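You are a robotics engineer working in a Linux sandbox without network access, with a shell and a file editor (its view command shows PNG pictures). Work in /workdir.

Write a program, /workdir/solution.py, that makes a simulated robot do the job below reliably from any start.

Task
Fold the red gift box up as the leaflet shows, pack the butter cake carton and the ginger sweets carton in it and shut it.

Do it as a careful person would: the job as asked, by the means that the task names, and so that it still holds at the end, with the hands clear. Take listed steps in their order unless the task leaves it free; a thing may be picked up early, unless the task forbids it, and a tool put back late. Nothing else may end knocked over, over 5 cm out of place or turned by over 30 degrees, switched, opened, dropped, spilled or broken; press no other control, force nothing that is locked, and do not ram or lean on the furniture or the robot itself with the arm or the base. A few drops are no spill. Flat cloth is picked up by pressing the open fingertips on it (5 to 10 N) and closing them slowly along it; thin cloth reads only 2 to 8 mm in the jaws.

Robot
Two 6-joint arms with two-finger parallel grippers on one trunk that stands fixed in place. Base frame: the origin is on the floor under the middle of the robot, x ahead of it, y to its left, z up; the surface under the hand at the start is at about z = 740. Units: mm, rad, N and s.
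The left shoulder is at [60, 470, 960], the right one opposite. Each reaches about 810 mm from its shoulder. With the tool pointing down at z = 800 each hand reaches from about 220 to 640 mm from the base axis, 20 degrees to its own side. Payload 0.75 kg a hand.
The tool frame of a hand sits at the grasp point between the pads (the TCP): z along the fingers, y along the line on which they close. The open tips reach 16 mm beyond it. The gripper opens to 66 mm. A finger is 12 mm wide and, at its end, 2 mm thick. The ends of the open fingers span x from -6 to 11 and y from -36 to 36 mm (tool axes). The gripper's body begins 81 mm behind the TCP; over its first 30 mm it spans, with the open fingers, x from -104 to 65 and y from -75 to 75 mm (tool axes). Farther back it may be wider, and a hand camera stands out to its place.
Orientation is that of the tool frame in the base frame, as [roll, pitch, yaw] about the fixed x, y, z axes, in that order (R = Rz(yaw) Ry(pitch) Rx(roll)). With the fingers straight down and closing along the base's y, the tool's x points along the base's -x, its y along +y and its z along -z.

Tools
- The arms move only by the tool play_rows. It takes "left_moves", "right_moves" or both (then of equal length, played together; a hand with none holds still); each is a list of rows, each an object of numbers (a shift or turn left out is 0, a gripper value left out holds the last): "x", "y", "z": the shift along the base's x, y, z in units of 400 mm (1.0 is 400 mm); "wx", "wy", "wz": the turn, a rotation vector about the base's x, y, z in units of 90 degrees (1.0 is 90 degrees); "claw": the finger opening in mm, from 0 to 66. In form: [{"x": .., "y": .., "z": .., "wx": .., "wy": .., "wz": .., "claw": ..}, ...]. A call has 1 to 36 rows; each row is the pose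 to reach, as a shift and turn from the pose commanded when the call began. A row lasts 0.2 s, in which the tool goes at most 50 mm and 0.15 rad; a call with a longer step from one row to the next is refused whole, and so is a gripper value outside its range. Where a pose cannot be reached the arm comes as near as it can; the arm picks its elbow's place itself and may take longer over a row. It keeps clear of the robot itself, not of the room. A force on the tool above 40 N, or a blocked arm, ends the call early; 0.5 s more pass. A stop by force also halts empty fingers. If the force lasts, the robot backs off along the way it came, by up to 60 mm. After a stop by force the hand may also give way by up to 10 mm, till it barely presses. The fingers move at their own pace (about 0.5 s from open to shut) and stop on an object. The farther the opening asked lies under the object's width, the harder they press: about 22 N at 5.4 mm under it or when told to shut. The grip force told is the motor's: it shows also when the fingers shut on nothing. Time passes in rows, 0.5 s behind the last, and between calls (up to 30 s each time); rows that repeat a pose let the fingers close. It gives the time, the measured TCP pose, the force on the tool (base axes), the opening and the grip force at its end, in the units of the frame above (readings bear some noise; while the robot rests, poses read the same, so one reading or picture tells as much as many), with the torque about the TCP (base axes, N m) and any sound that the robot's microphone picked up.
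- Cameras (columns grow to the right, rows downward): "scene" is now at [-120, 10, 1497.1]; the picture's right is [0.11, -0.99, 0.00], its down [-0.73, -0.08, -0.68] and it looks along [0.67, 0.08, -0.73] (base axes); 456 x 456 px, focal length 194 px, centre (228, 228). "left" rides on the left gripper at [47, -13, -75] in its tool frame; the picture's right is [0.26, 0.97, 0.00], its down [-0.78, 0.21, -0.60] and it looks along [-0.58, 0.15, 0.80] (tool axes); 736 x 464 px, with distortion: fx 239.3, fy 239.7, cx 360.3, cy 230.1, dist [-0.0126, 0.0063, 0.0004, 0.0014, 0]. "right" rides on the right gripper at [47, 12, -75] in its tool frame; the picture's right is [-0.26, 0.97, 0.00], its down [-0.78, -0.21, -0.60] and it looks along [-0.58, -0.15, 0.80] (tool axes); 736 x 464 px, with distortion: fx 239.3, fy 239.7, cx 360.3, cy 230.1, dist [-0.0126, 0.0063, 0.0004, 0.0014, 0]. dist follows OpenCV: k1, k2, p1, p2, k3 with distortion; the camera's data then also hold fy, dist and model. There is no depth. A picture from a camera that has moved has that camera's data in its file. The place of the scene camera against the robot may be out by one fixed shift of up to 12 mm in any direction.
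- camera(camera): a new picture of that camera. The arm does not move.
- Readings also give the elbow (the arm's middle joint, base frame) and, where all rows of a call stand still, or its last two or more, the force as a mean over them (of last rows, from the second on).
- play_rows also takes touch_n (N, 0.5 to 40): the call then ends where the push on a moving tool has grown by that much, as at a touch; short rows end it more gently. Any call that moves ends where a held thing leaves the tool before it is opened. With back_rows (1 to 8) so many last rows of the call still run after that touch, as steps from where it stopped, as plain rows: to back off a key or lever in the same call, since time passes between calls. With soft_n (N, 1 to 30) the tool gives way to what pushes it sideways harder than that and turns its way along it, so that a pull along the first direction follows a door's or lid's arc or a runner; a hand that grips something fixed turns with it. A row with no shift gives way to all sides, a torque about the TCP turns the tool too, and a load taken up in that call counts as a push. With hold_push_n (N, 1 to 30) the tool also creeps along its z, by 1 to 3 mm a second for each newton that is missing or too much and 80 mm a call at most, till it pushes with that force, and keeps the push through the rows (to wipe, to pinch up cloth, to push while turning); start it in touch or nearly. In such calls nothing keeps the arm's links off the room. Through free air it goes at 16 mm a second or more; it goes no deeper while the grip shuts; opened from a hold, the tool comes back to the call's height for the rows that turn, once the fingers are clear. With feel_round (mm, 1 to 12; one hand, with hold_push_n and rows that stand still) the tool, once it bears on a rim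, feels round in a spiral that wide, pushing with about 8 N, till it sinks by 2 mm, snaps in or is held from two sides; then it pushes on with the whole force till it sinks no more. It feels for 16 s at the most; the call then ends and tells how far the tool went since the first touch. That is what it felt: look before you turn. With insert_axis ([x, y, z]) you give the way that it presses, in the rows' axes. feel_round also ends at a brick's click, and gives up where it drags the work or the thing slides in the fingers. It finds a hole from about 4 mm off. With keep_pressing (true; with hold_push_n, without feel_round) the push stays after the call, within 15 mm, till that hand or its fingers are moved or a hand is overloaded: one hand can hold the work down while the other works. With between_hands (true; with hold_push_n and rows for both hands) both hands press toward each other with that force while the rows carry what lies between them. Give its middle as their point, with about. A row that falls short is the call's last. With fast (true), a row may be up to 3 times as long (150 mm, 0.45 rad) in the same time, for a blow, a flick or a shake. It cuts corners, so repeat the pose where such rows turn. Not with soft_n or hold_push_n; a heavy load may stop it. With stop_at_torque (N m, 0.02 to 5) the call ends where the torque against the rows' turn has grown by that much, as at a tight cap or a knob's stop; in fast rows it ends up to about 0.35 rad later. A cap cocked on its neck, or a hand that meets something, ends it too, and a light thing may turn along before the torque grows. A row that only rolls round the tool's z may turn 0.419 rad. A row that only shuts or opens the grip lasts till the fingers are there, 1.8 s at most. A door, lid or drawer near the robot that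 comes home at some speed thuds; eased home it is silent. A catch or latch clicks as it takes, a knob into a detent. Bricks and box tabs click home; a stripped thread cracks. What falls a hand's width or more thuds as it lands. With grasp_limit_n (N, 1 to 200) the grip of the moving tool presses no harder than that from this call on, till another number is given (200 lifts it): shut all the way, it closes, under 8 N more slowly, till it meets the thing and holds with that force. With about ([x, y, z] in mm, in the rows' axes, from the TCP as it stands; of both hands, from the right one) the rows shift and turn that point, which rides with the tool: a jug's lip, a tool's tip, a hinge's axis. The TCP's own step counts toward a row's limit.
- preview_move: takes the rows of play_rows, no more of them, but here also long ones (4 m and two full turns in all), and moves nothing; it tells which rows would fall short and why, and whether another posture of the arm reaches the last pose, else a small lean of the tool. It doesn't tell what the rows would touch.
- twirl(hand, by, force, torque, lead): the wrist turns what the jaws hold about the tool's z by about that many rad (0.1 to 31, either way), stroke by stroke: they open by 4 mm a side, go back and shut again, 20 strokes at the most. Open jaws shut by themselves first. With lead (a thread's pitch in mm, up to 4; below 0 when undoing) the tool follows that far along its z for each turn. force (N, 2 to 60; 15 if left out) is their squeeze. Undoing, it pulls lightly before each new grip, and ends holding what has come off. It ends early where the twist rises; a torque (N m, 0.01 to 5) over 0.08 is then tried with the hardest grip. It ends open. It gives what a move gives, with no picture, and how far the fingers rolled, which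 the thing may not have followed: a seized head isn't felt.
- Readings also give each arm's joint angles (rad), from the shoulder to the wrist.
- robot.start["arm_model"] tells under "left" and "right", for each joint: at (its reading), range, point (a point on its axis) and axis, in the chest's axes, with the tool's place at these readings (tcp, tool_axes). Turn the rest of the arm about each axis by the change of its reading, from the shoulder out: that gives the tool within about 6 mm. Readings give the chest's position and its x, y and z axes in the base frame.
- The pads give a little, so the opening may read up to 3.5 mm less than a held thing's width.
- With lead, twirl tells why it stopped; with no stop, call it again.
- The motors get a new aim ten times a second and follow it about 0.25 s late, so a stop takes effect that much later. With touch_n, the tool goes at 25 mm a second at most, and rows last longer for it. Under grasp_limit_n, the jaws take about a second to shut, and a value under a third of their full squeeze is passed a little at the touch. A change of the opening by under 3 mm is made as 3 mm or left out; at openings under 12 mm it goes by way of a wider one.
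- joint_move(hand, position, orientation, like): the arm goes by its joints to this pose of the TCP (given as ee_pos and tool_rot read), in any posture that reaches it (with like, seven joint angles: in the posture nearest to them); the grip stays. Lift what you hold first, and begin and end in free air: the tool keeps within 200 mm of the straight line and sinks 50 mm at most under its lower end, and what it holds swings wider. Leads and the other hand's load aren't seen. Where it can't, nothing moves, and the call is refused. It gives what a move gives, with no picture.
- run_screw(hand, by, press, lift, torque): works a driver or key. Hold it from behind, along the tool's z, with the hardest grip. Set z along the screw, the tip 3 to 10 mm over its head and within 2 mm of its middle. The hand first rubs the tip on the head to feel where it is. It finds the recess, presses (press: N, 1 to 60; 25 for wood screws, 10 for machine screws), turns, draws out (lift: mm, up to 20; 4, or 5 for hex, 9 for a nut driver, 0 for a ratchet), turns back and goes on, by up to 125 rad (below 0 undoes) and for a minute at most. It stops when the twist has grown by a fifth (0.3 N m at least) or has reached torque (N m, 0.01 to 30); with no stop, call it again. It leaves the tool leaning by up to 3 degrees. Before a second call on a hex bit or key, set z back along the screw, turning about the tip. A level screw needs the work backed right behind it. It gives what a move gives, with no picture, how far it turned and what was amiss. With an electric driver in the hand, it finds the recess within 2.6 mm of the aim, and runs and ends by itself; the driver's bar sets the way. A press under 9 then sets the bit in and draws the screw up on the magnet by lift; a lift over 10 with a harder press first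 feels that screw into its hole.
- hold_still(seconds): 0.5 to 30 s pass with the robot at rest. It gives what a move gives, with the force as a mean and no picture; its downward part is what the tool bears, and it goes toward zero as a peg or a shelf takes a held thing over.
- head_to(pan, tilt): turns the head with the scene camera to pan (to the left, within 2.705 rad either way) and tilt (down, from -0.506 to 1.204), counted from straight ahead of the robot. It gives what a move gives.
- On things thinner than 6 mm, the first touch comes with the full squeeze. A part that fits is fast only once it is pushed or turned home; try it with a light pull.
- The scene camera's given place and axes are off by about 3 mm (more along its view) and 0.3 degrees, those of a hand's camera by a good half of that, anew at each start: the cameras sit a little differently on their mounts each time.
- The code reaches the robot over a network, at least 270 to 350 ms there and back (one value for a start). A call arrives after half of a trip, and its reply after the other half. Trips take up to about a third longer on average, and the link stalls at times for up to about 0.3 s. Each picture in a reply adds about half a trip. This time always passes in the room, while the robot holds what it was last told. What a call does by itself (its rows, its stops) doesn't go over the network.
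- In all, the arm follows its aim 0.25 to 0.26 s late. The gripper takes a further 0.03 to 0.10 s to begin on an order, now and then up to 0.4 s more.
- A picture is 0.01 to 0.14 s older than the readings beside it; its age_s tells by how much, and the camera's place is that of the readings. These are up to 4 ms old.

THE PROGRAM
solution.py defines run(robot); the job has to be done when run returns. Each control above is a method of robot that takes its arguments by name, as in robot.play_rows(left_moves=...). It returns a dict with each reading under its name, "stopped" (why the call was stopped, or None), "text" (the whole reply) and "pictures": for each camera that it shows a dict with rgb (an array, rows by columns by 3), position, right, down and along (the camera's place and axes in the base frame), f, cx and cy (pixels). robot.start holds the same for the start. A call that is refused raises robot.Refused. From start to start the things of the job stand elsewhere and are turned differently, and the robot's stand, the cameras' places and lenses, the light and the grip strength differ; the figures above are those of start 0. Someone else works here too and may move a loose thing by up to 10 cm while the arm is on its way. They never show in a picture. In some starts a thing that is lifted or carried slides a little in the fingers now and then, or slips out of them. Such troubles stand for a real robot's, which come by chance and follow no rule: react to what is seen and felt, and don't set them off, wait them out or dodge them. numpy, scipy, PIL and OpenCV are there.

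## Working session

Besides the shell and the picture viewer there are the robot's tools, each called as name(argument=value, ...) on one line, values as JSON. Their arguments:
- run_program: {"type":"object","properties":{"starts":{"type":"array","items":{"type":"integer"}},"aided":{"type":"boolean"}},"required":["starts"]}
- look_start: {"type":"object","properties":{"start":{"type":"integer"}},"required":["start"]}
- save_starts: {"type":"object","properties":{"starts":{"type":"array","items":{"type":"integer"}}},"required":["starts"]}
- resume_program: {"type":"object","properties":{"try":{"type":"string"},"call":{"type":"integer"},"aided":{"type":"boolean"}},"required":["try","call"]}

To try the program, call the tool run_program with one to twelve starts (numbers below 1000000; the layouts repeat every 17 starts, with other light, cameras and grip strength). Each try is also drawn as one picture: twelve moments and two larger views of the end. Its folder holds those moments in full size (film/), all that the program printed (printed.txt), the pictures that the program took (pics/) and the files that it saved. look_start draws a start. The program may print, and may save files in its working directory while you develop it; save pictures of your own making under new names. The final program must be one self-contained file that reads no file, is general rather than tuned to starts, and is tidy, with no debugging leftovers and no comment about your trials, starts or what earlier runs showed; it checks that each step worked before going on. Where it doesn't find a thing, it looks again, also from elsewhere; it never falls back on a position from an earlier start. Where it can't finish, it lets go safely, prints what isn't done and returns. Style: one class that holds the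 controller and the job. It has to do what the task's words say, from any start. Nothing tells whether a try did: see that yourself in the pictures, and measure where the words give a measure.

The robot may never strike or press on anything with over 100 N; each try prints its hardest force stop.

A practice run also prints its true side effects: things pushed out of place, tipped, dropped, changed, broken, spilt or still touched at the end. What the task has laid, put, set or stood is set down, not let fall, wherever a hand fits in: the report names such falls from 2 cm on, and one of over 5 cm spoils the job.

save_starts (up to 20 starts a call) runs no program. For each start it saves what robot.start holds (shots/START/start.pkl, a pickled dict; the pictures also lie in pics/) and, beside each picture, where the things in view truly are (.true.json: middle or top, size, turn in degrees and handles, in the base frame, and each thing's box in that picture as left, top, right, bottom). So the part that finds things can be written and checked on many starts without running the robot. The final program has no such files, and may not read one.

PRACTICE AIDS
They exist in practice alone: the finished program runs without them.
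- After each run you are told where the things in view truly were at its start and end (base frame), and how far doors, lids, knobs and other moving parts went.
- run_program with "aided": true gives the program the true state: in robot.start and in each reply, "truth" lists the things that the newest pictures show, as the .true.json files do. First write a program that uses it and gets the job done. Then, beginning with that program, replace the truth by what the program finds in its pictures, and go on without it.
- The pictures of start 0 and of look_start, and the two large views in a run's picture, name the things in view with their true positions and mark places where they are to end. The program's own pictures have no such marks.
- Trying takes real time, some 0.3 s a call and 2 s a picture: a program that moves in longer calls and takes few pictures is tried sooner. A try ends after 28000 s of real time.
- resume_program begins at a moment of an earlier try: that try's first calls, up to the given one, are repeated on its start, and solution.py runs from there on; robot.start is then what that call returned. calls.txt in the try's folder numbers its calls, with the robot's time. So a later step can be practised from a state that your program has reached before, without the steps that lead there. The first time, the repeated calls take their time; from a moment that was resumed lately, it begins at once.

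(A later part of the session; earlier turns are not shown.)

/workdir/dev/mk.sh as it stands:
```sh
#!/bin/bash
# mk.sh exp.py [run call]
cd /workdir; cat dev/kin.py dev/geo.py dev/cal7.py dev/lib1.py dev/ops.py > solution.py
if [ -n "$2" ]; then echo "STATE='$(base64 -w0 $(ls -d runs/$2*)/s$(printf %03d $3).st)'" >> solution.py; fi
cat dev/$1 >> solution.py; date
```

```bash
cd /workdir; cat dev/ops.py | cut -c1-220; echo ------
```

```text
def cs(a): return np.cos(rad(a)),np.sin(rad(a))
def HP(d,h,x,y,az,tilt,roll,c=0,N=0,dz=0):
    z=(6 if h=="right" else 4)+5*abs(cs(roll)[0])*cs(tilt)[1]
    return d.P([x,y,z+dz],az,tilt,roll,c,F=(0,0,-N))
def hold(d,h,x,y,az,tilt=35,roll=0,z0=24,N=10,c=0):
    H=lambda N=0,dz=0:HP(d,h,x,y,az,tilt,roll,c,N,dz)
    d.go(**{h:H(0,z0)},quiet=True)
    d.go(**{h:[H(0,2)]+[H(N*k/4) for k in(1,2,3,4)]},v=8,tag='hold')
def up(d,h,dz=40,**k):
    g=d.des[h]; d.go(**{h:[(*g[:4],g[4]/2),(*g[:4],g[4]*0),(g[0]+[0,0,dz],*g[1:4],g[4]*0)]},v=15,**k)
def kf(K,a): K=np.array(K,float); return [np.interp(a,K[:,0],K[:,i]) for i in range(1,K.shape[1])]
def M(h,p,az,t,r,c=0,f=0,F=(0,0,0)):
    m=[-1,1,1]
    return (p,az,t,r,c,f,F) if h=='left' else (np.multiply(p,m),180-az,t,-r,c,-f,np.multiply(F,m))
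def ear(d,h,k,K):
    A=dict(d.ang); a0=d.ang[h[0]+k[1:]]
    def W(a,gap=0,N=0,dp=(0,0,0)):
        o=kf(K,a); p,n=against(k,dict(A,**{k:a}),-130,74 if k[1]=='b' else -74,aim(*o),gap=gap); return d.P(*M(h,p+dp,*o,F=n*N))
    go=lambda w,**kw:d.go(**{h:w},**kw)
    go([W(a0,10,dp=(-45,-30 if k[1]=='b' else 0,60)),W(a0,10,dp=(-40,0,10)),W(a0,8)],v=25,quiet=True)
    go([W(a,0,1+a/90) for a in(0,20,40,60,75,90,110,130,150)],v=9,quiet=True)
    go([W(a,0,3) for a in(160,168)],v=5,tag=168)
    go([W(a) for a in(150,130,110,90)]+[W(80,5),W(80,5,dp=(-60,0,60))],v=14,tag='out')
def via(d,h,G,n=6):
    """poses leading through G with the wrist joints interpolated"""
    q0=d.q[h].copy(); c0=d.des[h][2]; out=[]
    for g in G:
        q1=ik(h,g[0],g[1]); p,R=fk(h,q0); a=p+R@TIP; b=g[0]+g[1]@TIP
        for f in np.arange(1,n)/n:
            q=q0+(q1-q0)*f
            for _ in range(12):
                Pp,A,p,R=chain(h,q); t=p+R@TIP; Jm=np.cross(A,t-Pp)[:3].T
                q[:3]+=Jm.T@np.linalg.solve(Jm@Jm.T+400*np.eye(3),a+(b-a)*f-t); q[2]=max(q[2],rad(33))
            out.append((*fk(h,q),c0+(g[2]-c0)*f))
        out.append(g); q0=q1; c0=g[2]
    return out
def travel(d,v=40,**k): d.go(**{h:via(d,h,G) for h,G in k.items()},v=v,quiet=True)
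def need(c):
    if "fake" in __import__("sys").argv[0]: return
    if not c: log('abort'); raise SystemExit
def flap(d,h,skip=False):
    go=lambda w,**kw:d.go(**{h:w},**kw)
    def W(s,Fr=0,Ft=0,dp=(0,0,0),t=14):
        co,si=cs(s); E=on('li',{'lt':s/2,'li':s/2},-223.4,0,-1.5)
        return d.P(*M(h,E+dp+[0,0,2*(h=='right')],0,t,-90,66,1,F=Fr*np.array([co,0,-si])+Ft*np.array([si,0,co])))
    if not skip:
        travel(d,**{h:[W(0,dp=(-9,0,120))]})
        go([W(0,dp=(-9,0,40)),W(0,dp=(-9,0,12))],v=25,quiet=True)
        go([W(0,dp=(-8,0,0)),W(0,3),W(0,5)],v=4,tag='push')
    go([W(a,5+a/8,min(1.5,a/10)) for a in(5,10,15,20,30)],v=5,tag='lift')
    go([W(a,10,2) for a in(40,50,60)],v=5,tag=60)
    go([W(a,10,2) for a in(70,80,90)],v=5,tag=90)
    go([W(70,6),W(50,2),W(40,dp=(-10,0,8)),W(30,dp=(-20,0,5))],v=10,tag='off')
def sweep(d,h,top=110):
    go=lambda w,**kw:d.go(**{h:w},**kw)
    def S(o,s,r,c,N=0,dp=(0,0,0),t=45):
        co,si=cs(o+s); return d.P(*M(h,on('li',{'lo':o,'lt':s*.2,'li':s*.8},-163.1-r,-25,-1.5)+dp,0,t,-90,c,1,F=N*np.array([si,0,co])))
    go([S(0,0,75,66,dp=(0,0,30)),S(0,0,68,66,dp=(0,0,11))],v=12,quiet=True)
    go([S(0,0,48,66,dp=(0,0,11)),S(3,25,40,66),S(20,32,25,66,1),S(45,34,18,66,2,t=50)],v=8,tag=45)
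    go([S(60,34,16,66,2,t=55),S(75,34,14,66,2,t=60),S(90,34,12,66,2,t=65),S(top,34,12,66,2,t=70)],v=8,tag=top)
    go([S(75,30,14,66,t=60),S(45,25,18,66,t=55),S(45,25,18,66,dp=(-50,0,10),t=55)],v=14,tag='off')
def II(d,h,x,z,N,H=0,t=77): return d.P(*M(h,[x,0,z],0,t,0,40,F=(H,0,-N)))
def roll(d,h):
    k=h[0]; P=lambda *a,**kw:d.P(*M(h,*a,**kw)); I=lambda *a:II(d,h,*a); m=np.array([-SIGN[h],1,1])
    def G(l,tag,v=5):
        d.go(**{h:l},v=v,quiet=True); A=d.ang
        log(d.calls,tag,[A[n] for n in(k+'o',k+'t',k+'i','F','B',k+'fe',k+'be')],d.tip(h,d.des[h][3])[::2],d.state()[:19],d.last[h+'_gripper_width'])
    def U(x,z,t,N=0,c=None,w=None):
        c=(x+95.5)/cs(t)[0] if c is None else c; R=d.B@Rx(rad(np.interp(t,[15,48],[12,0])))@aim(*M(h,[0,0,0],0,t,-90)[1:4]); o=TIP+[0,SIGN[h]*(c if w is None else w)/2,0]
        return (d.c+d.B@(m*[x,-20,z])-R@o,R,c,o,np.array([0,0,-N]))
    def V(o,a,b,r,t,N=0,dp=(0,0,0)):
        p,n=against('li',{'lo':o,'lt':a,'li':b},-163.1-r,0,aim(0,t,0),40); return P(p+dp,0,t,0,40,F=N*n)
    o=45,3,22
    travel(d,**{h:[P([-230,0,130],0,50,0,40)]})
    d.go(**{h:[V(*o,10,62,dp=(-45,0,25)),V(*o,10,62,dp=(-22,0,0))]},v=25,quiet=True)
    G([V(*o,10,62),V(75,8,26,12,70,2),V(90,12,30,14,77,4)],90,10)
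    need(d.ang[k+'o']>80)
    G([I(-76,80,6,2),I(-74,74,12,1),I(-73,68,16,1,62)],16,4)
    G([I(-73,65,20,1,55),I(-74,62,20,1,47),I(-76,60,20,1,40)],40,4)
    G([I(-76,62,10,0,40),I(-76,72,3,0,45),I(-85,92,0,0,55),I(-135,92,0,0,60),P([-165,0,90],0,55,-30,40),U(-150,80,50,c=45)],'lift',14)
    G([U(-125,78,50,c=45),U(-100,85,50,c=45),U(-75,80,48,1,c=38),U(-66,66,28,4)],'on',6)
    G([U(-65,56,22,6),U(-66,48,15,7),U(-70,42,8,7),U(-74,32,0,4,24)],'d',4)
    G([U(-74,24,-20,2,35)],'tilt',4)
    G([U(-78,24,-20,4,0,28)]*3,'pinch')
    for i in range(2):
        G([U(-85,24,-20,2,24),U(-85,24,3,2,14)],'back',4); G([U(-85,24,3,4,0,10)]*3,'shut')
        G([U(-85,24,-6,10,0,12),U(-85,24,-16,12,0,18)],'rock',3)
    G([U(-85,24,-14,4,24)]*3,'open',3)
    G([U(-75,24,0,0,30),U(-75,100,0,0,30)],'out',12)
def pack(d,h,name,z0):
    t=d.things[name]; c=np.array(t['centre']); H=t['size'][2]; dz=3*(h=='right')
    Rp=d.B@Rx(rad(7))@aim(*M(h,[0,0,0],0,0,0)[1:4])
    Rg=min((Rz(rad(t['yaw']+a))@DOWN for a in(0,180)),key=lambda R:abs(ik(h,c,R)[5]))
    G=lambda z,cl:(np.r_[c[:2],740+H-11+z+dz]-Rg@TIP,Rg,cl,TIP,np.zeros(3))
    Q=lambda y,z,cl:(d.c+d.B@[0,y,z+H-11+dz]-Rp@TIP,Rp,cl,TIP,np.zeros(3))
    travel(d,**{h:[G(120,66)]}); d.go(**{h:[G(30,66)]},quiet=True); d.go(**{h:[G(0,66)]},v=8,tag='down')
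    d.go(**{h:[G(0,0)]*6},grasp_limit_n=6,tag='grip'); log(d.last[h+'_gripper_width'],d.last[h+'_gripper_force'])
    d.go(**{h:[G(90,0)]},tag='lift'); travel(d,25,**{h:[Q(-25,85,0)]}); d.frame()
    d.go(**{h:[Q(-3,72,0),Q(4,z0+20,0)]},v=10,tag='in'); d.go(**{h:[Q(6,z0+3,0)]},v=4,tag='set'); log(d.things[name])
    d.go(**{h:[Q(6,z0+3,54)]*3},tag='open'); d.go(**{h:[Q(2,z0+30,54),Q(-3,72,40),Q(-25,85,40)]},v=12,tag='out'); log(d.things[name])
def ridge(d,h,N=13,y=-15):
    I=lambda x,z,N=0,t=70:d.P(*M(h,[x,y,z],0,t,0,56,F=(0,0,-N)))
    travel(d,**{h:[I(-120,120,0,60)]}); d.go(**{h:[I(-78,85)]},quiet=True); d.go(**{h:[I(-78,72,4),I(-78,70,N),I(-78,70,N)]},v=4,tag='ridge')
def TP(d,h,L,T,x,c,r=24,N=0):
    p=on('T',{'B':90,'L':L,'T':T},x,229.6+r); return d.P(*M(h,p,0,90,L+T-180,c,F=(0,0,-N)))
def tuck(d,h,top=135):
    go=lambda w,**kw:d.go(**{h:w},**kw); L=d.ang['L']; W=lambda T,x,c:TP(d,h,L,T,x,c)
    travel(d,**{h:[W(0,-150,50)]}); go([W(0,-55,50)],tag='at'); go([W(0,-55,0)]*5,grasp_limit_n=200,tag='pinch')
    go([W(T,-55,0) for T in range(10,91,10)],v=10,tag=90); go([W(T,-55,0) for T in(100,110,120,top)],v=10,tag=top)
    go([W(T,-55,0) for T in range(120,69,-10)]+[W(70,-55,20)]*3+[W(70,-160,20)],v=12,tag='off')
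def WP(d,h,L,w,r=42,gap=0,N=0,c=None,dp=(0,0,0)):
    A={'B':90,'L':L,'lw':w}; c=min(r*cs(w)[1]+8,66) if c is None else c
    p,n=against('lw',A,-82-r,183,aim(0,90,L),c,-1,gap); return d.P(*M(h,p+dp,0,90,L,c,-1,F=n*N))
def wing(d,h):
    go=lambda w,**kw:d.go(**{h:w},**kw); L=d.ang['L']; W=lambda *a,**k:WP(d,h,L,*a,**k)
    travel(d,**{h:[W(0,gap=12,dp=(-60,0,0))]}); go([W(0,gap=12)],tag='at')
    go([W(a,N=1) for a in range(0,91,15)],v=9,tag=90)
    go([W(a,38,N=1) for a in range(105,166,15)],v=7,tag=165)
    go([W(172,36,c=0)]*5,grasp_limit_n=10,tag='pinch'); log(d.last[h+'_gripper_width'])
    go([W(a,38) for a in range(160,89,-15)]+[W(90,38,dp=(-70,0,0))],v=12,tag='off')
def shut(d):
    def V(L,T,r,a,gap=0,N=0,dx=0,H=0,t=68):
        A={'B':90,'L':L,'T':T}; f=on('T',A,15+dx,229.6+r,-1.5); b=on('L',A,15+dx,229.6-a,-1.5)
        return W(f,b,gap,N,H,t)
    def W(f,b,gap=0,N=0,H=0,t=68):
        f=np.array(f,float); u=b-f; Q=Rx(np.arctan2(u[2],u[1])); R=d.B@Q@aim(180,t,0); p=(f+b)/2+Q@[0,0,4+gap]
        return (d.c+d.B@p-R@TIP,R,min(66,np.linalg.norm(u)),TIP,d.B@[0,H,-N])
    L=d.ang['L']; T=d.ang['T']
    d.go(right=V(L,T,24,8,18,dx=170),quiet=True); d.jump('right',V(L,T,24,8,18,dx=170),True)
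    d.go(right=[V(L,T,24,8,18,dx=90),V(L,T,24,8,18)],quiet=True); d.go(right=[V(a,T,24,8,N=3) for a in(L,-5,5,15)],v=7,tag=15); d.go(right=V(26,T,20,14,N=3),v=5,tag=26)
    up(d,'left',15); S=lambda x,y,z:d.P([x,y,z],-24,64,0)
    d.go(left=[d.P([-150,-30,110],0,62,0),S(-140,75,80),S(-5,70,55)],quiet=True); d.go(left=S(-5,61,55),v=5,tag='stop')
    d.go(right=[V(a,T,20,20,N=2) for a in(35,45)],v=7,tag=45)
    d.go(right=V(45,T,40,32),v=5,tag='wide'); d.pic('scene')
    d.go(right=[V(45,a,40,32,H=2) for a in(70,80,90,100)],v=4,tag=100); d.go(right=[V(45,a,38,32,H=4) for a in(110,120)],v=4,tag=120)
    d.go(right=[V(a,b,r,32,H=3,N=2) for a,b,r in((52,120,36),(60,120,32),(66,118,28))],v=4,tag=66); d.go(right=V(73,112,20,32,H=1,N=3),v=4,tag=73); d.pic('scene')
    E=lambda L,N:W([15,-70,np.interp(L,[73,90],[100,74])],on('L',{'B':90,'L':L},15,229.6-30,-1.5),N=N)
    d.go(right=[E(a,4) for a in(75,80,86)],v=4,tag=86)
    for N in(5,10,15): d.go(right=[E(90,N)]*2,v=3,tag=N)
    d.go(left=S(-80,85,70),quiet=True); up(d,'right',60); d.wait(3); d.pic('scene')
------
```

```bash
cd /workdir; for f in e14 e15 e30 e31; do echo "#### $f"; cat dev/$f.py | cut -c1-220; done; echo; cat t/devtail.py; cat t/mk.sh; cat t/common.py; cat t/ed.py; cat t/x1.py
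```

```text
#### e14
def run(robot):
    d=Dev(robot); P=d.P; d.frame()
    def W(a,ins=0,Fr=0,Ft=0,x=-40,dr=0,dz=0):
        az=np.interp(a,[50,110],[90,40]); t=np.interp(a,[50,110],[14,25]); c=np.interp(a,[80,120],[66,30]); co,si=cs(a)
        E=on('F',{'F':a},x,-119.5-dr,-1.5); u=aim(90,14)[:,2] if a<76 else np.array([0,co,-si])
        return P(E+ins*u+[0,0,dz],az,t,az-180,c,1,F=Fr*np.array([0,co,-si])+Ft*np.array([0,si,co]))
    d.go(right=HP(d,'right',52,22,107,3,-180,56,dz=40),quiet=True)
    d.go(left=[P([-170,30,110],-20,50,-30,66,1),P([-120,-80,80],60,14,-90,66,1),W(0,dr=9,dz=25)],v=30,quiet=True)
    hold(d,'right',52,24,107,3,-180,c=56,N=12); d.frame()
    d.go(left=[W(0,dr=9,dz=10),W(0,dr=8),W(0,Fr=3),W(0,Fr=7,dr=-1)],v=4,tag='push')
    d.go(left=[W(a,Fr=7,Ft=min(2.5,a/6),dr=-2) for a in(5,10,15,20)],v=5,tag='lift')
    d.go(left=[W(30,0,6,2.5,dr=-2),W(45,0,4,3),W(60,0,1,3)],v=6,tag='lift')
    d.go(left=[W(70,8,0,3),W(80,14,0,4),W(90,14,0,4.5)],v=6,tag=90)
    d.pic('scene')
    d.go(left=[W(105,14,0,5),W(120,14,0,6)],v=6,tag=120)
    d.go(left=[W(135,14,0,7)],v=6,tag=135)
    d.go(left=[W(142,14,0,9)],v=6,tag=142)
    d.go(left=[W(148,14,0,11)],v=6,tag=148)
    d.pic('left');d.pic('scene')
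    d.go(left=[W(135,14,0,3),W(115,14),W(90,14),W(70,14),W(70,14,dz=40)],v=9,tag='back')
    up(d,'right',70); d.pic('scene')
#### e15
def run(robot):
    d=Dev(robot); P=d.P; d.frame()
    def W(a,ins=0,Fr=0,Ft=0,x=-40,dr=0,dz=0):
        az=np.interp(a,[50,110],[90,40]); t=np.interp(a,[50,110],[14,25]); c=np.interp(a,[80,120],[66,30]); co,si=cs(a)
        E=on('F',{'F':a},x,-119.5,-1.5); u=aim(90,14)[:,2] if a<76 else np.array([0,co,-si])
        F=Fr*np.array([0,co,-si])+Ft*np.array([0,si,co]); F[0]=.4*F[1]
        return P(E+ins*u+[0,-dr,dz],az,t,az-180,c,1,F=F)
    hold(d,'right',52,26,107,3,-180,c=56,N=14); d.frame(); a=d.ang['F']
    d.go(left=[W(a,dr=10,dz=50),W(a,15,dr=10)],v=15,quiet=True)
    d.go(left=[W(a,15,1),W(a+8,15,2,1.5),W(45,15,1.5,2.5),W(60,15,1,3)],v=6,tag='lift')
    d.go(left=[W(75,14,0,3.5),W(90,13,0,4)],v=6,tag=90)
    d.go(left=[W(105,12,0,5),W(120,11,0,6)],v=6,tag=120)
    d.go(left=[W(135,10,0,7)],v=6,tag=135)
    d.go(left=[W(142,10,0,9)],v=6,tag=142)
    d.go(left=[W(148,10,0,11)],v=6,tag=148)
    d.pic('left');d.pic('scene')
    d.go(left=[W(135,14,0,3),W(115,14),W(90,14),W(70,14),W(70,14,dz=40)],v=9,tag='back')
    d.pic('scene')
#### e30
def run(robot):
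    d=Dev(robot); P=d.P; d.frame(); h='right'
    up(d,'right',80,quiet=True)
    travel(d,right=[P(*M(h,[-220,0,130],-5,50,-15))]); travel(d,left=[P([-170,30,130],-20,40,-30),HP(d,'left',-55,10,73,3,180,56,dz=100)])
    hold(d,'left',-45,18,73,3,180,c=56,N=12,z0=12); d.frame()
    ear(d,h,'lbe',[(0,-5,50,-15),(90,10,52,-10),(170,28,53,-5)])
    ear(d,h,'lfe',[(0,15,42,-10),(90,0,34,-20),(170,-25,30,-35)])
    E=lambda z,c,N=0:P([90,0,z],180,15,0,c,F=(0,0,-N))
    d.go(right=[E(100,66),E(74,66)],v=20,tag='over')
    d.go(right=[E(64,66,3),E(62,60,4),E(58,48,5)],v=3,tag='a')
    d.go(right=[E(55,36,6),E(52,26,8)],v=3,tag='b')
    d.go(right=[E(50,20,10)]*2,v=3,tag='c'); d.pic('right')
#### e31
def run(robot):
    d=Dev(robot); P=d.P; d.frame()
    I=lambda x,z,N,H=0,t=77:P([x,0,z],0,t,0,40,F=(H,0,-N))
    def G(l,tag,v=5):
        d.go(left=l,v=v,quiet=True); A=d.ang
        log(d.calls,tag,[A[k] for k in('lo','lt','li','F','B','lfe','lbe')],on('li',A,-223.4,0)[::2],d.tip('left',d.des['left'][3])[::2],d.state()[:16],d.last['left_gripper_width'])
    def U(x,z,t,N=0,c=None,dx=0):
        c=(x+95.5+dx)/cs(t)[0] if c is None else c; R=d.B@Rx(rad(22))@aim(0,t,-90); o=TIP+[0,-c/2,0]
        return (d.c+d.B@np.array([x,-5,z])-R@o,R,c,o,np.array([0,0,-N]))
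    def V(o,a,b,r,t,N=0,dp=(0,0,0)):
        p,n=against('li',{'lo':o,'lt':a,'li':b},-163.1-r,0,aim(0,t,0),40); return P(p+dp,0,t,0,40,F=N*n)
    up(d,'left',8,quiet=True); d.go(left=[HP(d,'left',-50,5,73,3,180,0,dz=25),HP(d,'left',-72,0,60,10,180,0,dz=70),HP(d,'left',-80,0,60,10,180,0,dz=100)],quiet=True); o=21,8,33
    travel(d,left=[P([-230,0,130],0,50,0,40)])
    d.go(left=[V(*o,25,55,dp=(-45,0,25)),V(*o,25,55,dp=(-12,0,0))],v=25,quiet=True)
    travel(d,right=[HP(d,'right',30,0,107,8,-180,40,dz=90)]); hold(d,'right',30,0,107,8,-180,c=40,N=12,z0=12); d.frame()
    G([V(*o,25,55),V(50,16,40,25,62,1),V(75,17,42,22,70,2),V(95,18,45,22,70,3)],95,10)
    G([V(75,12,38,22,70),V(45,8,33,22,62)],'back',14)
    up(d,'right',90,quiet=True); E=lambda z,c,N=0:P([90,0,z],180,15,0,c,F=(0,0,-N))
    travel(d,right=[E(100,66)]); d.go(right=E(74,66),quiet=True)
    d.go(right=[E(66,66,3),E(63,60,4),E(59,48,5),E(56,36,6),E(53,26,8),E(51,16,10),E(51,16,10)],v=3,tag='press')
    G([V(50,16,40,25,62,1),V(75,17,42,22,70,2),V(88,18,45,18,77,3)],90,10)
    G([I(-76,80,6,2)],6,4)
    G([I(-74,74,12,1)]*2,12,4)
    G([I(-73,68,16,1,62)]*2,16,4)
    G([I(-73,72,4,0,62),I(-85,90,0),I(-135,90,0),P([-165,0,90],0,55,-30,40),U(-150,80,50,c=45)],'lift',14)
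    G([U(-125,78,50,c=45),U(-100,85,50,c=45),U(-75,80,48,1,c=38)],'up',8); G([U(-66,66,28,4)],'on')
    G([U(-65,56,22,6,dx=1),U(-66,48,15,7)],'b',4)
    G([U(-70,42,8,7),U(-75,36,4,6)],'d',4)
    G([U(-80,31,0,5)],'e',4)
    G([U(-85,27,0,5)]*2,'f',4)
    G([U(-90,25,0,10,c=0)]*3,'full')
    G([U(-90,25,0,18,c=0)]*3,'push')
    G([U(-90,25,0,8,c=0),U(-82,25,0,4,c=16),U(-75,25,0,c=30),U(-75,25,0,c=30)],'open')



import pickle, base64, time, traceback, sys, zlib
np.set_printoptions(suppress=True, linewidth=220, precision=1)
STATE = None
def log(*a):
    with open('log.txt', 'a') as f: print(*a, file=f)
def key_of(n):
    n = n.replace('red gift box ', '')
    for a, b in ((' wall top', ' top'), (' wall', ''), (' flap', ''), ('lid wing', 'wing')): n = n.replace(a, b)
    return n
def short(k): return k[0].upper() if ' ' not in k and k in PANELS else k if ' ' not in k else ''.join(w[0] for w in k.split())
class Spy:
    def __init__(s, robot):
        s.robot = robot; s.start = robot.start; s.Refused = robot.Refused; s.calls = 0; s.job = None
        s.true = {**dict.fromkeys(FOLDS, 0), 'x': 0, 'y': 0, 'yaw': 0, 'tilt': 0}; s.told = dict(s.true); s.things = {}; s.fresh = set(); s.note(robot.start)
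    def note(s, r):
        s.fresh = set()
        for t in r.get('truth', []):
            if t['name'] == 'red gift box': s.true.update(x=t['centre'][0], y=t['centre'][1], yaw=t['yaw'], tilt=t['tilt'])
            elif 'now' in t: s.true[key_of(t['name'])] = t['now']; s.fresh.add(key_of(t['name']))
            else: s.things[t['name']] = t
    def news(s):
        c = [k for k in s.true if abs(s.true[k] - s.told[k]) > 1.4]; s.told.update({k: s.true[k] for k in c})
        return ' '.join(f'{short(k)}={s.true[k]:.0f}' for k in c)
    def __getattr__(s, name):
        def f(**kw):
            try: r = getattr(s.robot, name)(**kw)
            except s.Refused as e: s.calls += 1; log(s.calls, 'REFUSED', name, str(e)[:160]); raise
            s.calls += 1; s.note(r)
            if name == 'camera':
                p = r['pictures'][kw['camera']]; j = s.job
                pickle.dump(dict(pictures=r['pictures'], true=dict(s.true), things=dict(s.things), last=j.reading, box=dict(j.box), offsets=j.offsets), open(f"p{s.calls:03d}_{kw['camera']}.pkl", 'wb'))
            else:
                extra = [l[:130] for l in r['text'].split('\n') if not l.startswith(('left_', 'right_', 'time', 'chest', 'head', 'left joints', 'right joints', 'stops so far'))]
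                if extra: log(s.calls, '!!', name, extra)
            return r
        return f
class Dev(GiftBoxJob):
    def __init__(s, robot):
        spy = Spy(robot); super().__init__(spy); spy.job = s
        if STATE:
            a, b = pickle.loads(zlib.decompress(base64.b64decode(STATE))); s.__dict__.update(a); spy.__dict__.update(b); s.goal = {h: Pose(*g) for h, g in s.goal.items()}
    def save(s):
        a = {k: v for k, v in s.__dict__.items() if k not in ('robot', 'views')}; a['goal'] = {h: tuple(g) for h, g in s.goal.items()}
        a['reading'] = {k: v for k, v in s.reading.items() if k not in ('pictures', 'truth')}
        open(f's{s.robot.calls:03d}.st', 'wb').write(zlib.compress(pickle.dumps((a, {k: getattr(s.robot, k) for k in ('calls', 'true', 'told', 'things')}))))
    def where(s):
        f = sys._getframe(2)
        while f.f_code.co_name in ('shift', '<lambda>', 'settle'): f = f.f_back
        return f.f_code.co_name
    def go(s, hand, poses, pace=20, **o):
        w = s.where()
        try: super().go(hand, poses, pace, **o)
        finally:
            g = s.goal[hand]; p, R = forward(hand, s.true_joints(hand)); B = rot_z(s.box['yaw']) * [-SIGN[hand], 1, 1]; t = p + R @ g.pivot
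            i = lambda v: ','.join(f'{x:.0f}'.replace('-0', '0') for x in v)
            log(s.robot.calls, w, hand[0].upper(), i((t - [s.box['x'], s.box['y'], TABLE]) @ B), 'e' + i((t - g.point) @ B), 'F' + i(np.array(s.reading[hand + '_contact_force']) @ B), f'c{s.opening(hand):.0f}', '|', s.robot.news())
        s.save()
    def travel(s, hand, pose, onward=()):
        super().travel(hand, pose, onward); n = s.robot.news(); s.save()
        if n: log(s.robot.calls, s.where(), 'TRAVEL', hand, n)
#!/bin/bash
# mk.sh exp.py [run call]
cd /workdir; cat src/[a-y]_*.py t/devtail.py > solution.py
if [ -n "$2" ]; then echo "STATE='$(base64 -w0 $(ls -d runs/$2*)/s$(printf %03d $3).st)'" >> solution.py; fi
cat t/$1 >> solution.py; python3 -m py_compile solution.py; date
import sys,glob,pickle,json,time,os
sys.path.insert(0,'/workdir/dev')
exec(open('/workdir/src/a_geometry.py').read()+open('/workdir/src/b_vision.py').read()+open('/workdir/src/c_motion.py').read())
from sheet import sheet,gam,load
np.set_printoptions(suppress=True,linewidth=200,precision=1)
def key_of(n):
    n=n.replace('red gift box ','')
    for a,b in((' wall top',' top'),(' wall',''),(' flap',''),('lid wing','wing')): n=n.replace(a,b)
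    return n
def true_state(truth,state=None):
    s=dict(state or dict.fromkeys(FOLDS,0))
    for t in truth:
        if t['name']=='red gift box': s.update(x=t['centre'][0],y=t['centre'][1],yaw=t['yaw'])
        elif 'now' in t: s[key_of(t['name'])]=t['now']
    return s
def draw(camera,shapes,zoom=1,color=(0,255,255),im=None):
    if im is None: im=cv2.resize(gam(camera.lens['rgb']),None,fx=zoom,fy=zoom,interpolation=cv2.INTER_CUBIC)
    for s in shapes:
        if depth_of(camera,s).min()>5:
            p=np.round(((project(camera,s)+.5)*zoom-.5)*16).astype(np.int32)
            cv2.polylines(im,[cv2.convexHull(p)],True,color,1,cv2.LINE_AA,4)
    return im
def rj(last,h): s=SIGN[h]; return np.array(last[h+'_joint angles'])[[0,1,3,4,5,6]]*[s,1,1,s,1,s]
def view_of(r,off,make=card_view):
    h=r['cam']; raw=camera_of(r['pic']); cam=nudged(raw,off[h]) if h=='scene' else corrected(raw,h,rj(r['last'],h),off[h])
    hulls=sum((arm_hulls(k,rj(r['last'],k)+np.radians(off[k][:6]),r['last'][k+'_gripper_width']) for k in HANDS),[])
    return make(cam,grown(silhouette(cam,hulls),1 if h=='scene' else 4))
def sub(f,a,b,n=1):
    import glob; f=glob.glob(f'/workdir/src/{f}_*.py')[0] if len(f)==1 else f
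    s=open(f).read(); assert s.count(a)>=1 and (n==0 or s.count(a)==n),(f,s.count(a),a[:70]); open(f,'w').write(s.replace(a,b))
def run(robot):
    j=Dev(robot); r=j.robot; rng=np.random.default_rng(3); c=np.array([r.true['x']+40,r.true['y'],740.])
    home=lambda h:j.pose(h,[-290,0,190],aim(0,40),66)
    for h in HANDS: j.travel(h,home(h))
    r.head_to(pan=0,tilt=1.0); r.camera(camera='scene')
    for h in HANDS:
        r.camera(camera=h); L=[]
        while len(L)<22:
            R=aim(rng.uniform(-180,180),rng.uniform(0,80),rng.uniform(-180,180)); look=R@[rng.uniform(-.5,0),rng.uniform(-.8,.8),1]; look/=np.linalg.norm(look)
            if look[2]>-.6: continue
            p=c-look*rng.uniform(180,330)-R@[47,0,-75]; q=postures(h,p,R)[int(len(L)>17)]
            if joint_margin(q)<.15 or abs(q[4])<.25: continue
            P=np.vstack(arm_hulls(h,q,66))
            if P[:,2].min()<800 or P[:,0].max()>540 or ((P[:,0]<200)&(P[:,2]<860)).any() or (P[:,1]*SIGN[h]).max()>200: continue
            L.append(q)
        for q in sorted(L,key=lambda q:(q[4]<0,q[5])):
            j.swing(h,q); t=j.reading['time']; r.camera(camera=h); log(r.calls,t,np.degrees(j.true_joints(h)-q))
        j.travel(h,home(h))
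        j.box.update(x=r.true['x']+20,y=r.true['y'])
        for o in((0,14,-90),(0,50,-90),(0,45,0),(73,8,180),(90,14,-90)):
            Q=lambda z,N=0:j.pose(h,[-60,0,z],aim(*o),0,force=[0,0,-N])
            j.travel(h,Q(110)); j.go(h,[Q(20)])
            for z in(14,8,2,-4,-10,-16):
                j.go(h,[Q(z)],3); p,R=forward(h,j.true_joints(h)); e=(p+R@TIP)[2]-740-z
                pickle.dump(dict(h=h,o=o,z=z,e=e,last=j.reading),open(f't{r.calls:03d}.pkl','wb'))
                if e>5: break
            j.go(h,[Q(110)])
        j.box.update(x=380,y=0); j.travel(h,home(h))
    r.camera(camera='scene')
```

```bash
cd /workdir; for f in e9 e11 e12 e13 e16; do echo "#### $f"; cat dev/$f.py | cut -c1-220; done; echo; cat dev/fake.py | cut -c1-220; cat dev/sheet.py | cut -c1-200
```

```text
#### e9
def run(robot):
    d=Dev(robot); P=d.P; d.frame()
    S=lambda p,t=52,roll=-90,az=0,c=66,F=(0,0,0):P(p,az,t,roll,c,1,F)
    d.go(left=S([-160,82,40]),right=P([50,70,40],130,20,-60))
    hold(d,'right',50,70,130,20,-60)
    d.frame()
    d.go(left=S([-150,80,10]),v=15,quiet=True); d.pic('left')
    d.go(left=[S([-150,80,0]),S([-141,80,0],F=(2,0,0)),S([-141,80,0],F=(4,0,0))],v=4,tag='push')
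    A=lambda a:S([-90-49*cs(a)[0],80,49*cs(a)[1]],F=(4*cs(a)[0],0,-4*cs(a)[1]+min(1.5,a/10)))
    d.go(left=[A(a) for a in(5,10,15,20)],v=5,tag='lift')
    d.go(left=[A(a) for a in(25,30,35,40)],v=5,tag='lift')
    d.go(left=S([-155,82,35]),v=10,tag='off')
    if d.ang['lbe']<6: return
    d.go(left=[S([-155,82,10]),S([-150,82,1])],v=10)
    d.go(left=S([-100,98,1],55),v=6,tag='under')
    d.pic('left')
    up(d,'right'); hold(d,'right',0,-25,90,45,-90,N=8); d.frame()
    def W(a,x,roll=None): return S(on('B',{'B':a},x,101,-2),55+min(a,100)/18,-90+min(a,100) if roll is None else roll,F=np.array([0,-cs(a)[1],cs(a)[0]])*(1.5+a/70))
    d.go(left=[W(10,-98),W(20,-95),W(30,-88)],v=5,tag=30)
    d.go(left=[W(45,-80),W(60,-75)],v=6,tag=60)
    d.go(left=[W(75,-72),W(90,-70)],v=6,tag=90)
    d.go(left=[W(105,-70),W(125,-70,0)],v=6,tag=125)
    d.pic('scene')
    up(d,'right',15); d.go(right=[P([30,-50,40],90,45,-90),P([190,-50,60],90,30,-90)],tag='holder off')
    d.go(left=[W(135,-70,-10),W(150,-70,-25)],v=5,tag=150)
    d.pic('scene')
    d.go(left=[W(160,-70,-32),W(170,-70,-40)],v=5,tag=170)
    d.pic('scene')
    d.go(left=[g[:4] for g in(W(150,-70,-25),W(125,-70,0),W(100,-70,0),W(60,-70,0))],v=9,tag='back')
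    d.go(left=W(60,-160,0)[:4],v=15,tag='out')
    d.pic('left')
#### e11
def run(robot):
    d=Dev(robot); P=d.P; d.frame()
    S=lambda p,t=52,roll=-90,az=0,c=66,F=(0,0,0):P(p,az,t,roll,c,1,F)
    hold(d,'right',30,42,130,25,-110); d.frame()
    d.go(left=S([-110,108,1],60),v=6,tag='back')
    d.go(left=[S([-95,108,0],60,F=(1,0,-1)),S([-85,108,0],60,F=(4,0,0))],v=4,tag='wedge')
    d.go(left=S([-73,108,0],60,F=(5,0,1)),v=4,tag='wedge'); d.pic('left')
    up(d,'right',25); hold(d,'right',-30,-22,100,35,-170); d.frame()
    def W(a,N=1,x=-73): return S(on('B',{'B':a},x,108,-2),60+min(a,90)/18,-90+min(a,95),c=66-min(a,90)/3,F=np.array([0,-cs(a)[1],cs(a)[0]])*(2+a/40)*N)
    d.go(left=[W(10),W(20),W(30)],v=5,tag=30)
    d.go(left=[W(45),W(60)],v=6,tag=60)
    d.go(left=[W(75),W(90)],v=6,tag=90)
    d.go(left=[W(105),W(118)],v=6,tag=118)
    d.pic('scene')
    d.go(left=[W(a,0) for a in(100,80,60,45)],v=9,tag='release')
    d.go(left=W(45,0,-155),tag='out'); b=d.ang['B']
    if b<35: return
    def V(a,N=1,x=-74,off=6):
        i=lambda v:np.interp(a,[45,70,90,120,150,170],v)
        return P(on('B',{'B':a},x,108,-off),i([-15,-22,-28,-25,-15,-10]),i([64,62,58,50,45,40]),i([-120,-105,-90,-80,-70,-70]),F=np.array([0,-cs(a)[1],cs(a)[0]])*(2+a/40)*N)
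    d.go(left=V(b,0,-150,14)); d.go(left=V(b,0,off=12),tag='in'); d.pic('scene')
    d.go(left=[V(b+10,.5),V(b+20),V(90)],v=6,tag=90)
    d.go(left=[V(105),V(122)],v=6,tag=122); d.pic('scene')
#### e12
def run(robot):
    d=Dev(robot); P=d.P
    d.go(left=P([-77,111,1.5],0,60,-90,66,1),tag='relax')
    up(d,'right',20); hold(d,'right',-15,-33,90,15,-180,c=60); d.frame()
    K=[(10,0,60,-90),(30,0,64,-60),(60,-12,68,-25),(80,-30,68,-8),(100,-40,66,0),(122,-50,62,0),(150,-55,55,0),(170,-55,47,0)]
    def W(a,N=1,x=-75,c=66): return P(on('B',{'B':a},x,105,-np.interp(a,[100,150],[2,6])),*kf(K,a),c,1,F=np.array([0,-cs(a)[1],cs(a)[0]])*(2+a/35)*N)
    d.go(left=[W(10),W(20),W(30)],v=6,tag=30)
    d.go(left=[W(45),W(60),W(80)],v=8,tag=80)
    d.go(left=[W(80,c=c) for c in(40,20,13,13,13)],tag='flatten')
    d.c=d.c+[22,0,0]
    d.go(left=W(80,c=13),right=HP(d,'right',-15,-33,90,33,-180,60,10),v=5,tag='drag'); d.frame()
    d.go(left=[W(80,c=c) for c in(40,66)],tag='open')
    d.go(left=[W(90),W(105),W(122)],v=6,tag=122)
    d.go(left=[W(135),W(150)],v=5,tag=150)
    d.pic('scene')
    d.go(left=[W(160),W(170)],v=5,tag=170)
    d.pic('scene');d.pic('left')
    d.go(left=[W(a,0) for a in(150,125,100,75)],v=9,tag='back')
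    d.go(left=W(75,0,-160),v=15,tag='out')
    up(d,'right',40)
    d.pic('scene');d.pic('left');d.pic('right')
#### e13
def run(robot):
    d=Dev(robot); P=d.P
    K=[(10,0,60,-90),(30,0,64,-60),(60,-12,68,-25),(80,-30,68,-8),(100,-40,66,0),(122,-50,62,0),(150,-55,55,0),(170,-55,47,0)]
    def W(a,N=0,x=-75,c=66): return P(on('B',{'B':a},x,108,-np.interp(a,[100,150],[2,6])),*kf(K,a),c,1,F=np.array([0,-cs(a)[1],cs(a)[0]])*N)
    d.go(left=[W(135,9)],v=5,tag=135)
    d.go(left=[W(142,12)],v=5,tag=142)
    d.go(left=[W(150,15)],v=5,tag=150)
    d.go(left=[W(160,17)],v=5,tag=160)
    d.pic('left')
    d.go(left=[W(168,19)],v=5,tag=168)
    d.pic('right');d.pic('left')
    d.go(left=[W(160,8)]+[W(a,0) for a in(150,125,100,75)],v=9,tag='back')
    d.go(left=W(75,0,-160),v=15,tag='out')
    up(d,'right',40)
#### e16
def M(h,p,az,t,r,c=0,f=0,F=(0,0,0)):
    m=[-1,1,1]
    return (p,az,t,r,c,f,F) if h=='left' else (np.multiply(p,m),180-az,t,-r,c,-f,np.multiply(F,m))
def ear(d,h,k,K):
    A=dict(d.ang); a0=d.ang[h[0]+k[1:]]
    def W(a,gap=0,N=0,dp=(0,0,0)):
        o=kf(K,a); p,n=against(k,dict(A,**{k:a}),-130,74 if k[1]=='b' else -74,aim(*o),gap=gap); return d.P(*M(h,p+dp,*o,F=n*N))
    go=lambda w,**kw:d.go(**{h:w},**kw)
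    go([W(a0,10,dp=(-45,-30 if k[1]=='b' else 0,60)),W(a0,10,dp=(-40,0,10)),W(a0,8)],v=25,quiet=True)
    go([W(a,0,1+a/90) for a in(0,20,40,60,75,90)],v=9,tag=90)
    go([W(a,0,1+a/90) for a in(110,130,150)],v=8,tag=150)
    go([W(a,0,3) for a in(160,168)],v=5,tag=168)
    go([W(a) for a in(150,130,110,90)]+[W(80,5),W(80,5,dp=(-60,0,60))],v=14,tag='out')
def run(robot):
    d=Dev(robot); P=d.P; d.frame()
    d.go(left=[P([-100,-60,110],0,20,-120),P([-180,20,90],-5,50,-15)],v=30,quiet=True)
    ear(d,'left','lbe',[(0,-5,50,-15),(90,10,52,-10),(170,28,53,-5)])
    d.pic('left')
    ear(d,'left','lfe',[(0,15,42,-10),(90,0,34,-20),(170,-25,30,-35)])
    d.pic('left');d.pic('scene')

import sys,pickle,os,numpy as np
sys.path.insert(0,'/workdir'); os.makedirs('/tmp/fake',exist_ok=True); os.chdir('/tmp/fake'); open('log.txt','w')
import solution as S
from scipy.spatial import cKDTree
HP={}
def pts(h,p,R,c):
    k=(h,int(c/11))
    if k not in HP: HP[k]={n:q[::3] for n,q in S.hand_pts(h,c).items()}
    return {n:q@R.T+p for n,q in HP[k].items()}
class R:
    Refused=ValueError
    def __init__(s):
        import json
        s.start=pickle.load(open('/workdir/shots/7/start.pkl','rb')); s.start['truth']=json.load(open('/workdir/shots/7/pics/000_scene.true.json'))['things']
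        s.r=dict(s.start); s.r['text']='time'; s.n=0; s.c={'left':66,'right':66}
        if S.STATE:
            st=pickle.loads(S.base64.b64decode(S.STATE)); s.r.update(st['last']); s.n=st['calls']; s.c={h:st['des'][h][2] for h in s.c}
            for h in s.c: s.r[h+'_ee_pos']=st['cmd'][h][0]; s.r[h+'_tool_rot']=S.Rot.from_matrix(st['cmd'][h][1]).as_euler('xyz')
    def play_rows(s,**kw):
        s.r=dict(s.r); s.n+=1; tr={}
        for h in('left','right'):
            p0=np.array(s.r[h+'_ee_pos']);R0=S.Rot.from_euler('xyz',s.r[h+'_tool_rot']).as_matrix(); pp,RR=p0,R0; q=S.signed(h,s.r[h+'_joint angles']); lo=99
            if h+'_moves' not in kw: tr[h]=[(p0,R0,s.c[h])]*36; continue
            tr[h]=[]
            for r in kw[h+'_moves']:
                p=p0+400*np.array([r['x'],r['y'],r['z']]);Rr=S.rotmat(np.pi/2*np.array([r['wx'],r['wy'],r['wz']]))@R0
                assert np.linalg.norm(p-pp)<50 and np.linalg.norm(S.rotvec(Rr@RR.T))<.15,(np.linalg.norm(p-pp),np.linalg.norm(S.rotvec(Rr@RR.T)))
                pp,RR=p,Rr; q=S.Dev.near(None,h,p,Rr,q); lo=min(lo,abs(q[4])); s.c[h]=r['claw']; tr[h].append((p,Rr,r['claw']))
            if lo<.12: print(s.n,'near singular',h,np.degrees(lo).round())
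            g=S.SIGN[h]; s.r[h+'_ee_pos']=p;s.r[h+'_tool_rot']=S.Rot.from_matrix(Rr).as_euler('xyz'); s.r[h+'_joint angles']=[g*q[0],q[1],0,q[2],g*q[3],q[4],g*q[5]]
        worst={}
        for i,(a,b) in enumerate(zip(tr['left'],tr['right'])):
            A=pts('left',*a);B=pts('right',*b); T=cKDTree(np.vstack(list(B.values()))); names=np.concatenate([[n]*len(q) for n,q in B.items()])
            for n,q in A.items():
                d,j=T.query(q,distance_upper_bound=9)
                if d.min()<9: k=f'l.{n}/r.{names[j[d.argmin()]]}'; worst[k]=min(worst.get(k,(99,)),(round(d.min()),i))
            for h,H in(('l',A),('r',B)):
                for n,q in H.items():
                    d=np.hypot(np.maximum(q[:,0]-173,0),np.maximum(q[:,2]-833,0)).min()
                    if d<10: k=f'{h}.{n}/platform'; worst[k]=min(worst.get(k,(99,)),(round(d),i))
                    d=q[:,2].min()-740
                    if d<6 and n[0]!='f': k=f'{h}.{n}/table'; worst[k]=min(worst.get(k,(99,)),(round(d),i))
        if worst: print(s.n,worst)
        return s.r
    def joint_move(s,hand,position,orientation,like):
        s.n+=1; s.r=dict(s.r); s.r[hand+'_ee_pos']=position; s.r[hand+'_tool_rot']=orientation; s.r[hand+'_joint angles']=like; return s.r
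    def __getattr__(s,n):
        def f(**k): s.n+=1; return dict(s.r)
        return f
S.run(R()); print('ok',[l for l in open('log.txt') if 'fast' in l])
import sys,glob,pickle,numpy as np,cv2
def sheet(ims,cols,out='/tmp/a.png',w=None):
    if w: ims=[cv2.resize(i,(w,int(i.shape[0]*w/i.shape[1])),interpolation=cv2.INTER_AREA if w<i.shape[1] else cv2.INTER_CUBIC) for i in ims]
    H=max(i.shape[0] for i in ims);W=max(i.shape[1] for i in ims)
    S=np.zeros((H*((len(ims)+cols-1)//cols),W*cols,3),np.uint8)
    for k,i in enumerate(ims): S[k//cols*H:k//cols*H+i.shape[0],k%cols*W:k%cols*W+i.shape[1]]=i
    cv2.imwrite(out,S[...,::-1])
def gam(i,g=0.65): return (255*(i/255.)**g).astype(np.uint8)
def load(run,pat='p*'):
    out=[]
    for f in sorted(glob.glob(glob.glob(f'/workdir/runs/{run}*')[0]+f'/{pat}.pkl')):
        r=pickle.load(open(f,'rb')); r['file']=f.split('/')[-1][:-4]; r['cam']=list(r['pictures'])[0]; r['pic']=r['pictures'][r['cam']]; out.append(r)
    return out
if __name__=='__main__':
    ims=[]
    for r in load(sys.argv[1],sys.argv[2]):
        i=gam(r['pic']['rgb'])
        if r['cam']=='scene':
            p=r['pic']; v=np.array([370,0,780])-p['position']; z=v@p['along']; u=int(p['cx']+p['f']*(v@p['right'])/z); w=int(p['cy']+p['f']*(v@p['down'])/z); a=int(p['f']*300/z); b=int(a*464/736)
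            i=cv2.resize(i[max(0,w-b):w+b,max(0,u-a):u+a],(736,464),interpolation=cv2.INTER_CUBIC)
        i=i.copy(); cv2.putText(i,r['file'],(5,28),0,1,(255,255,0),2); ims.append(i)
    sheet(ims,int(sys.argv[3]),w=int(sys.argv[4]))
```

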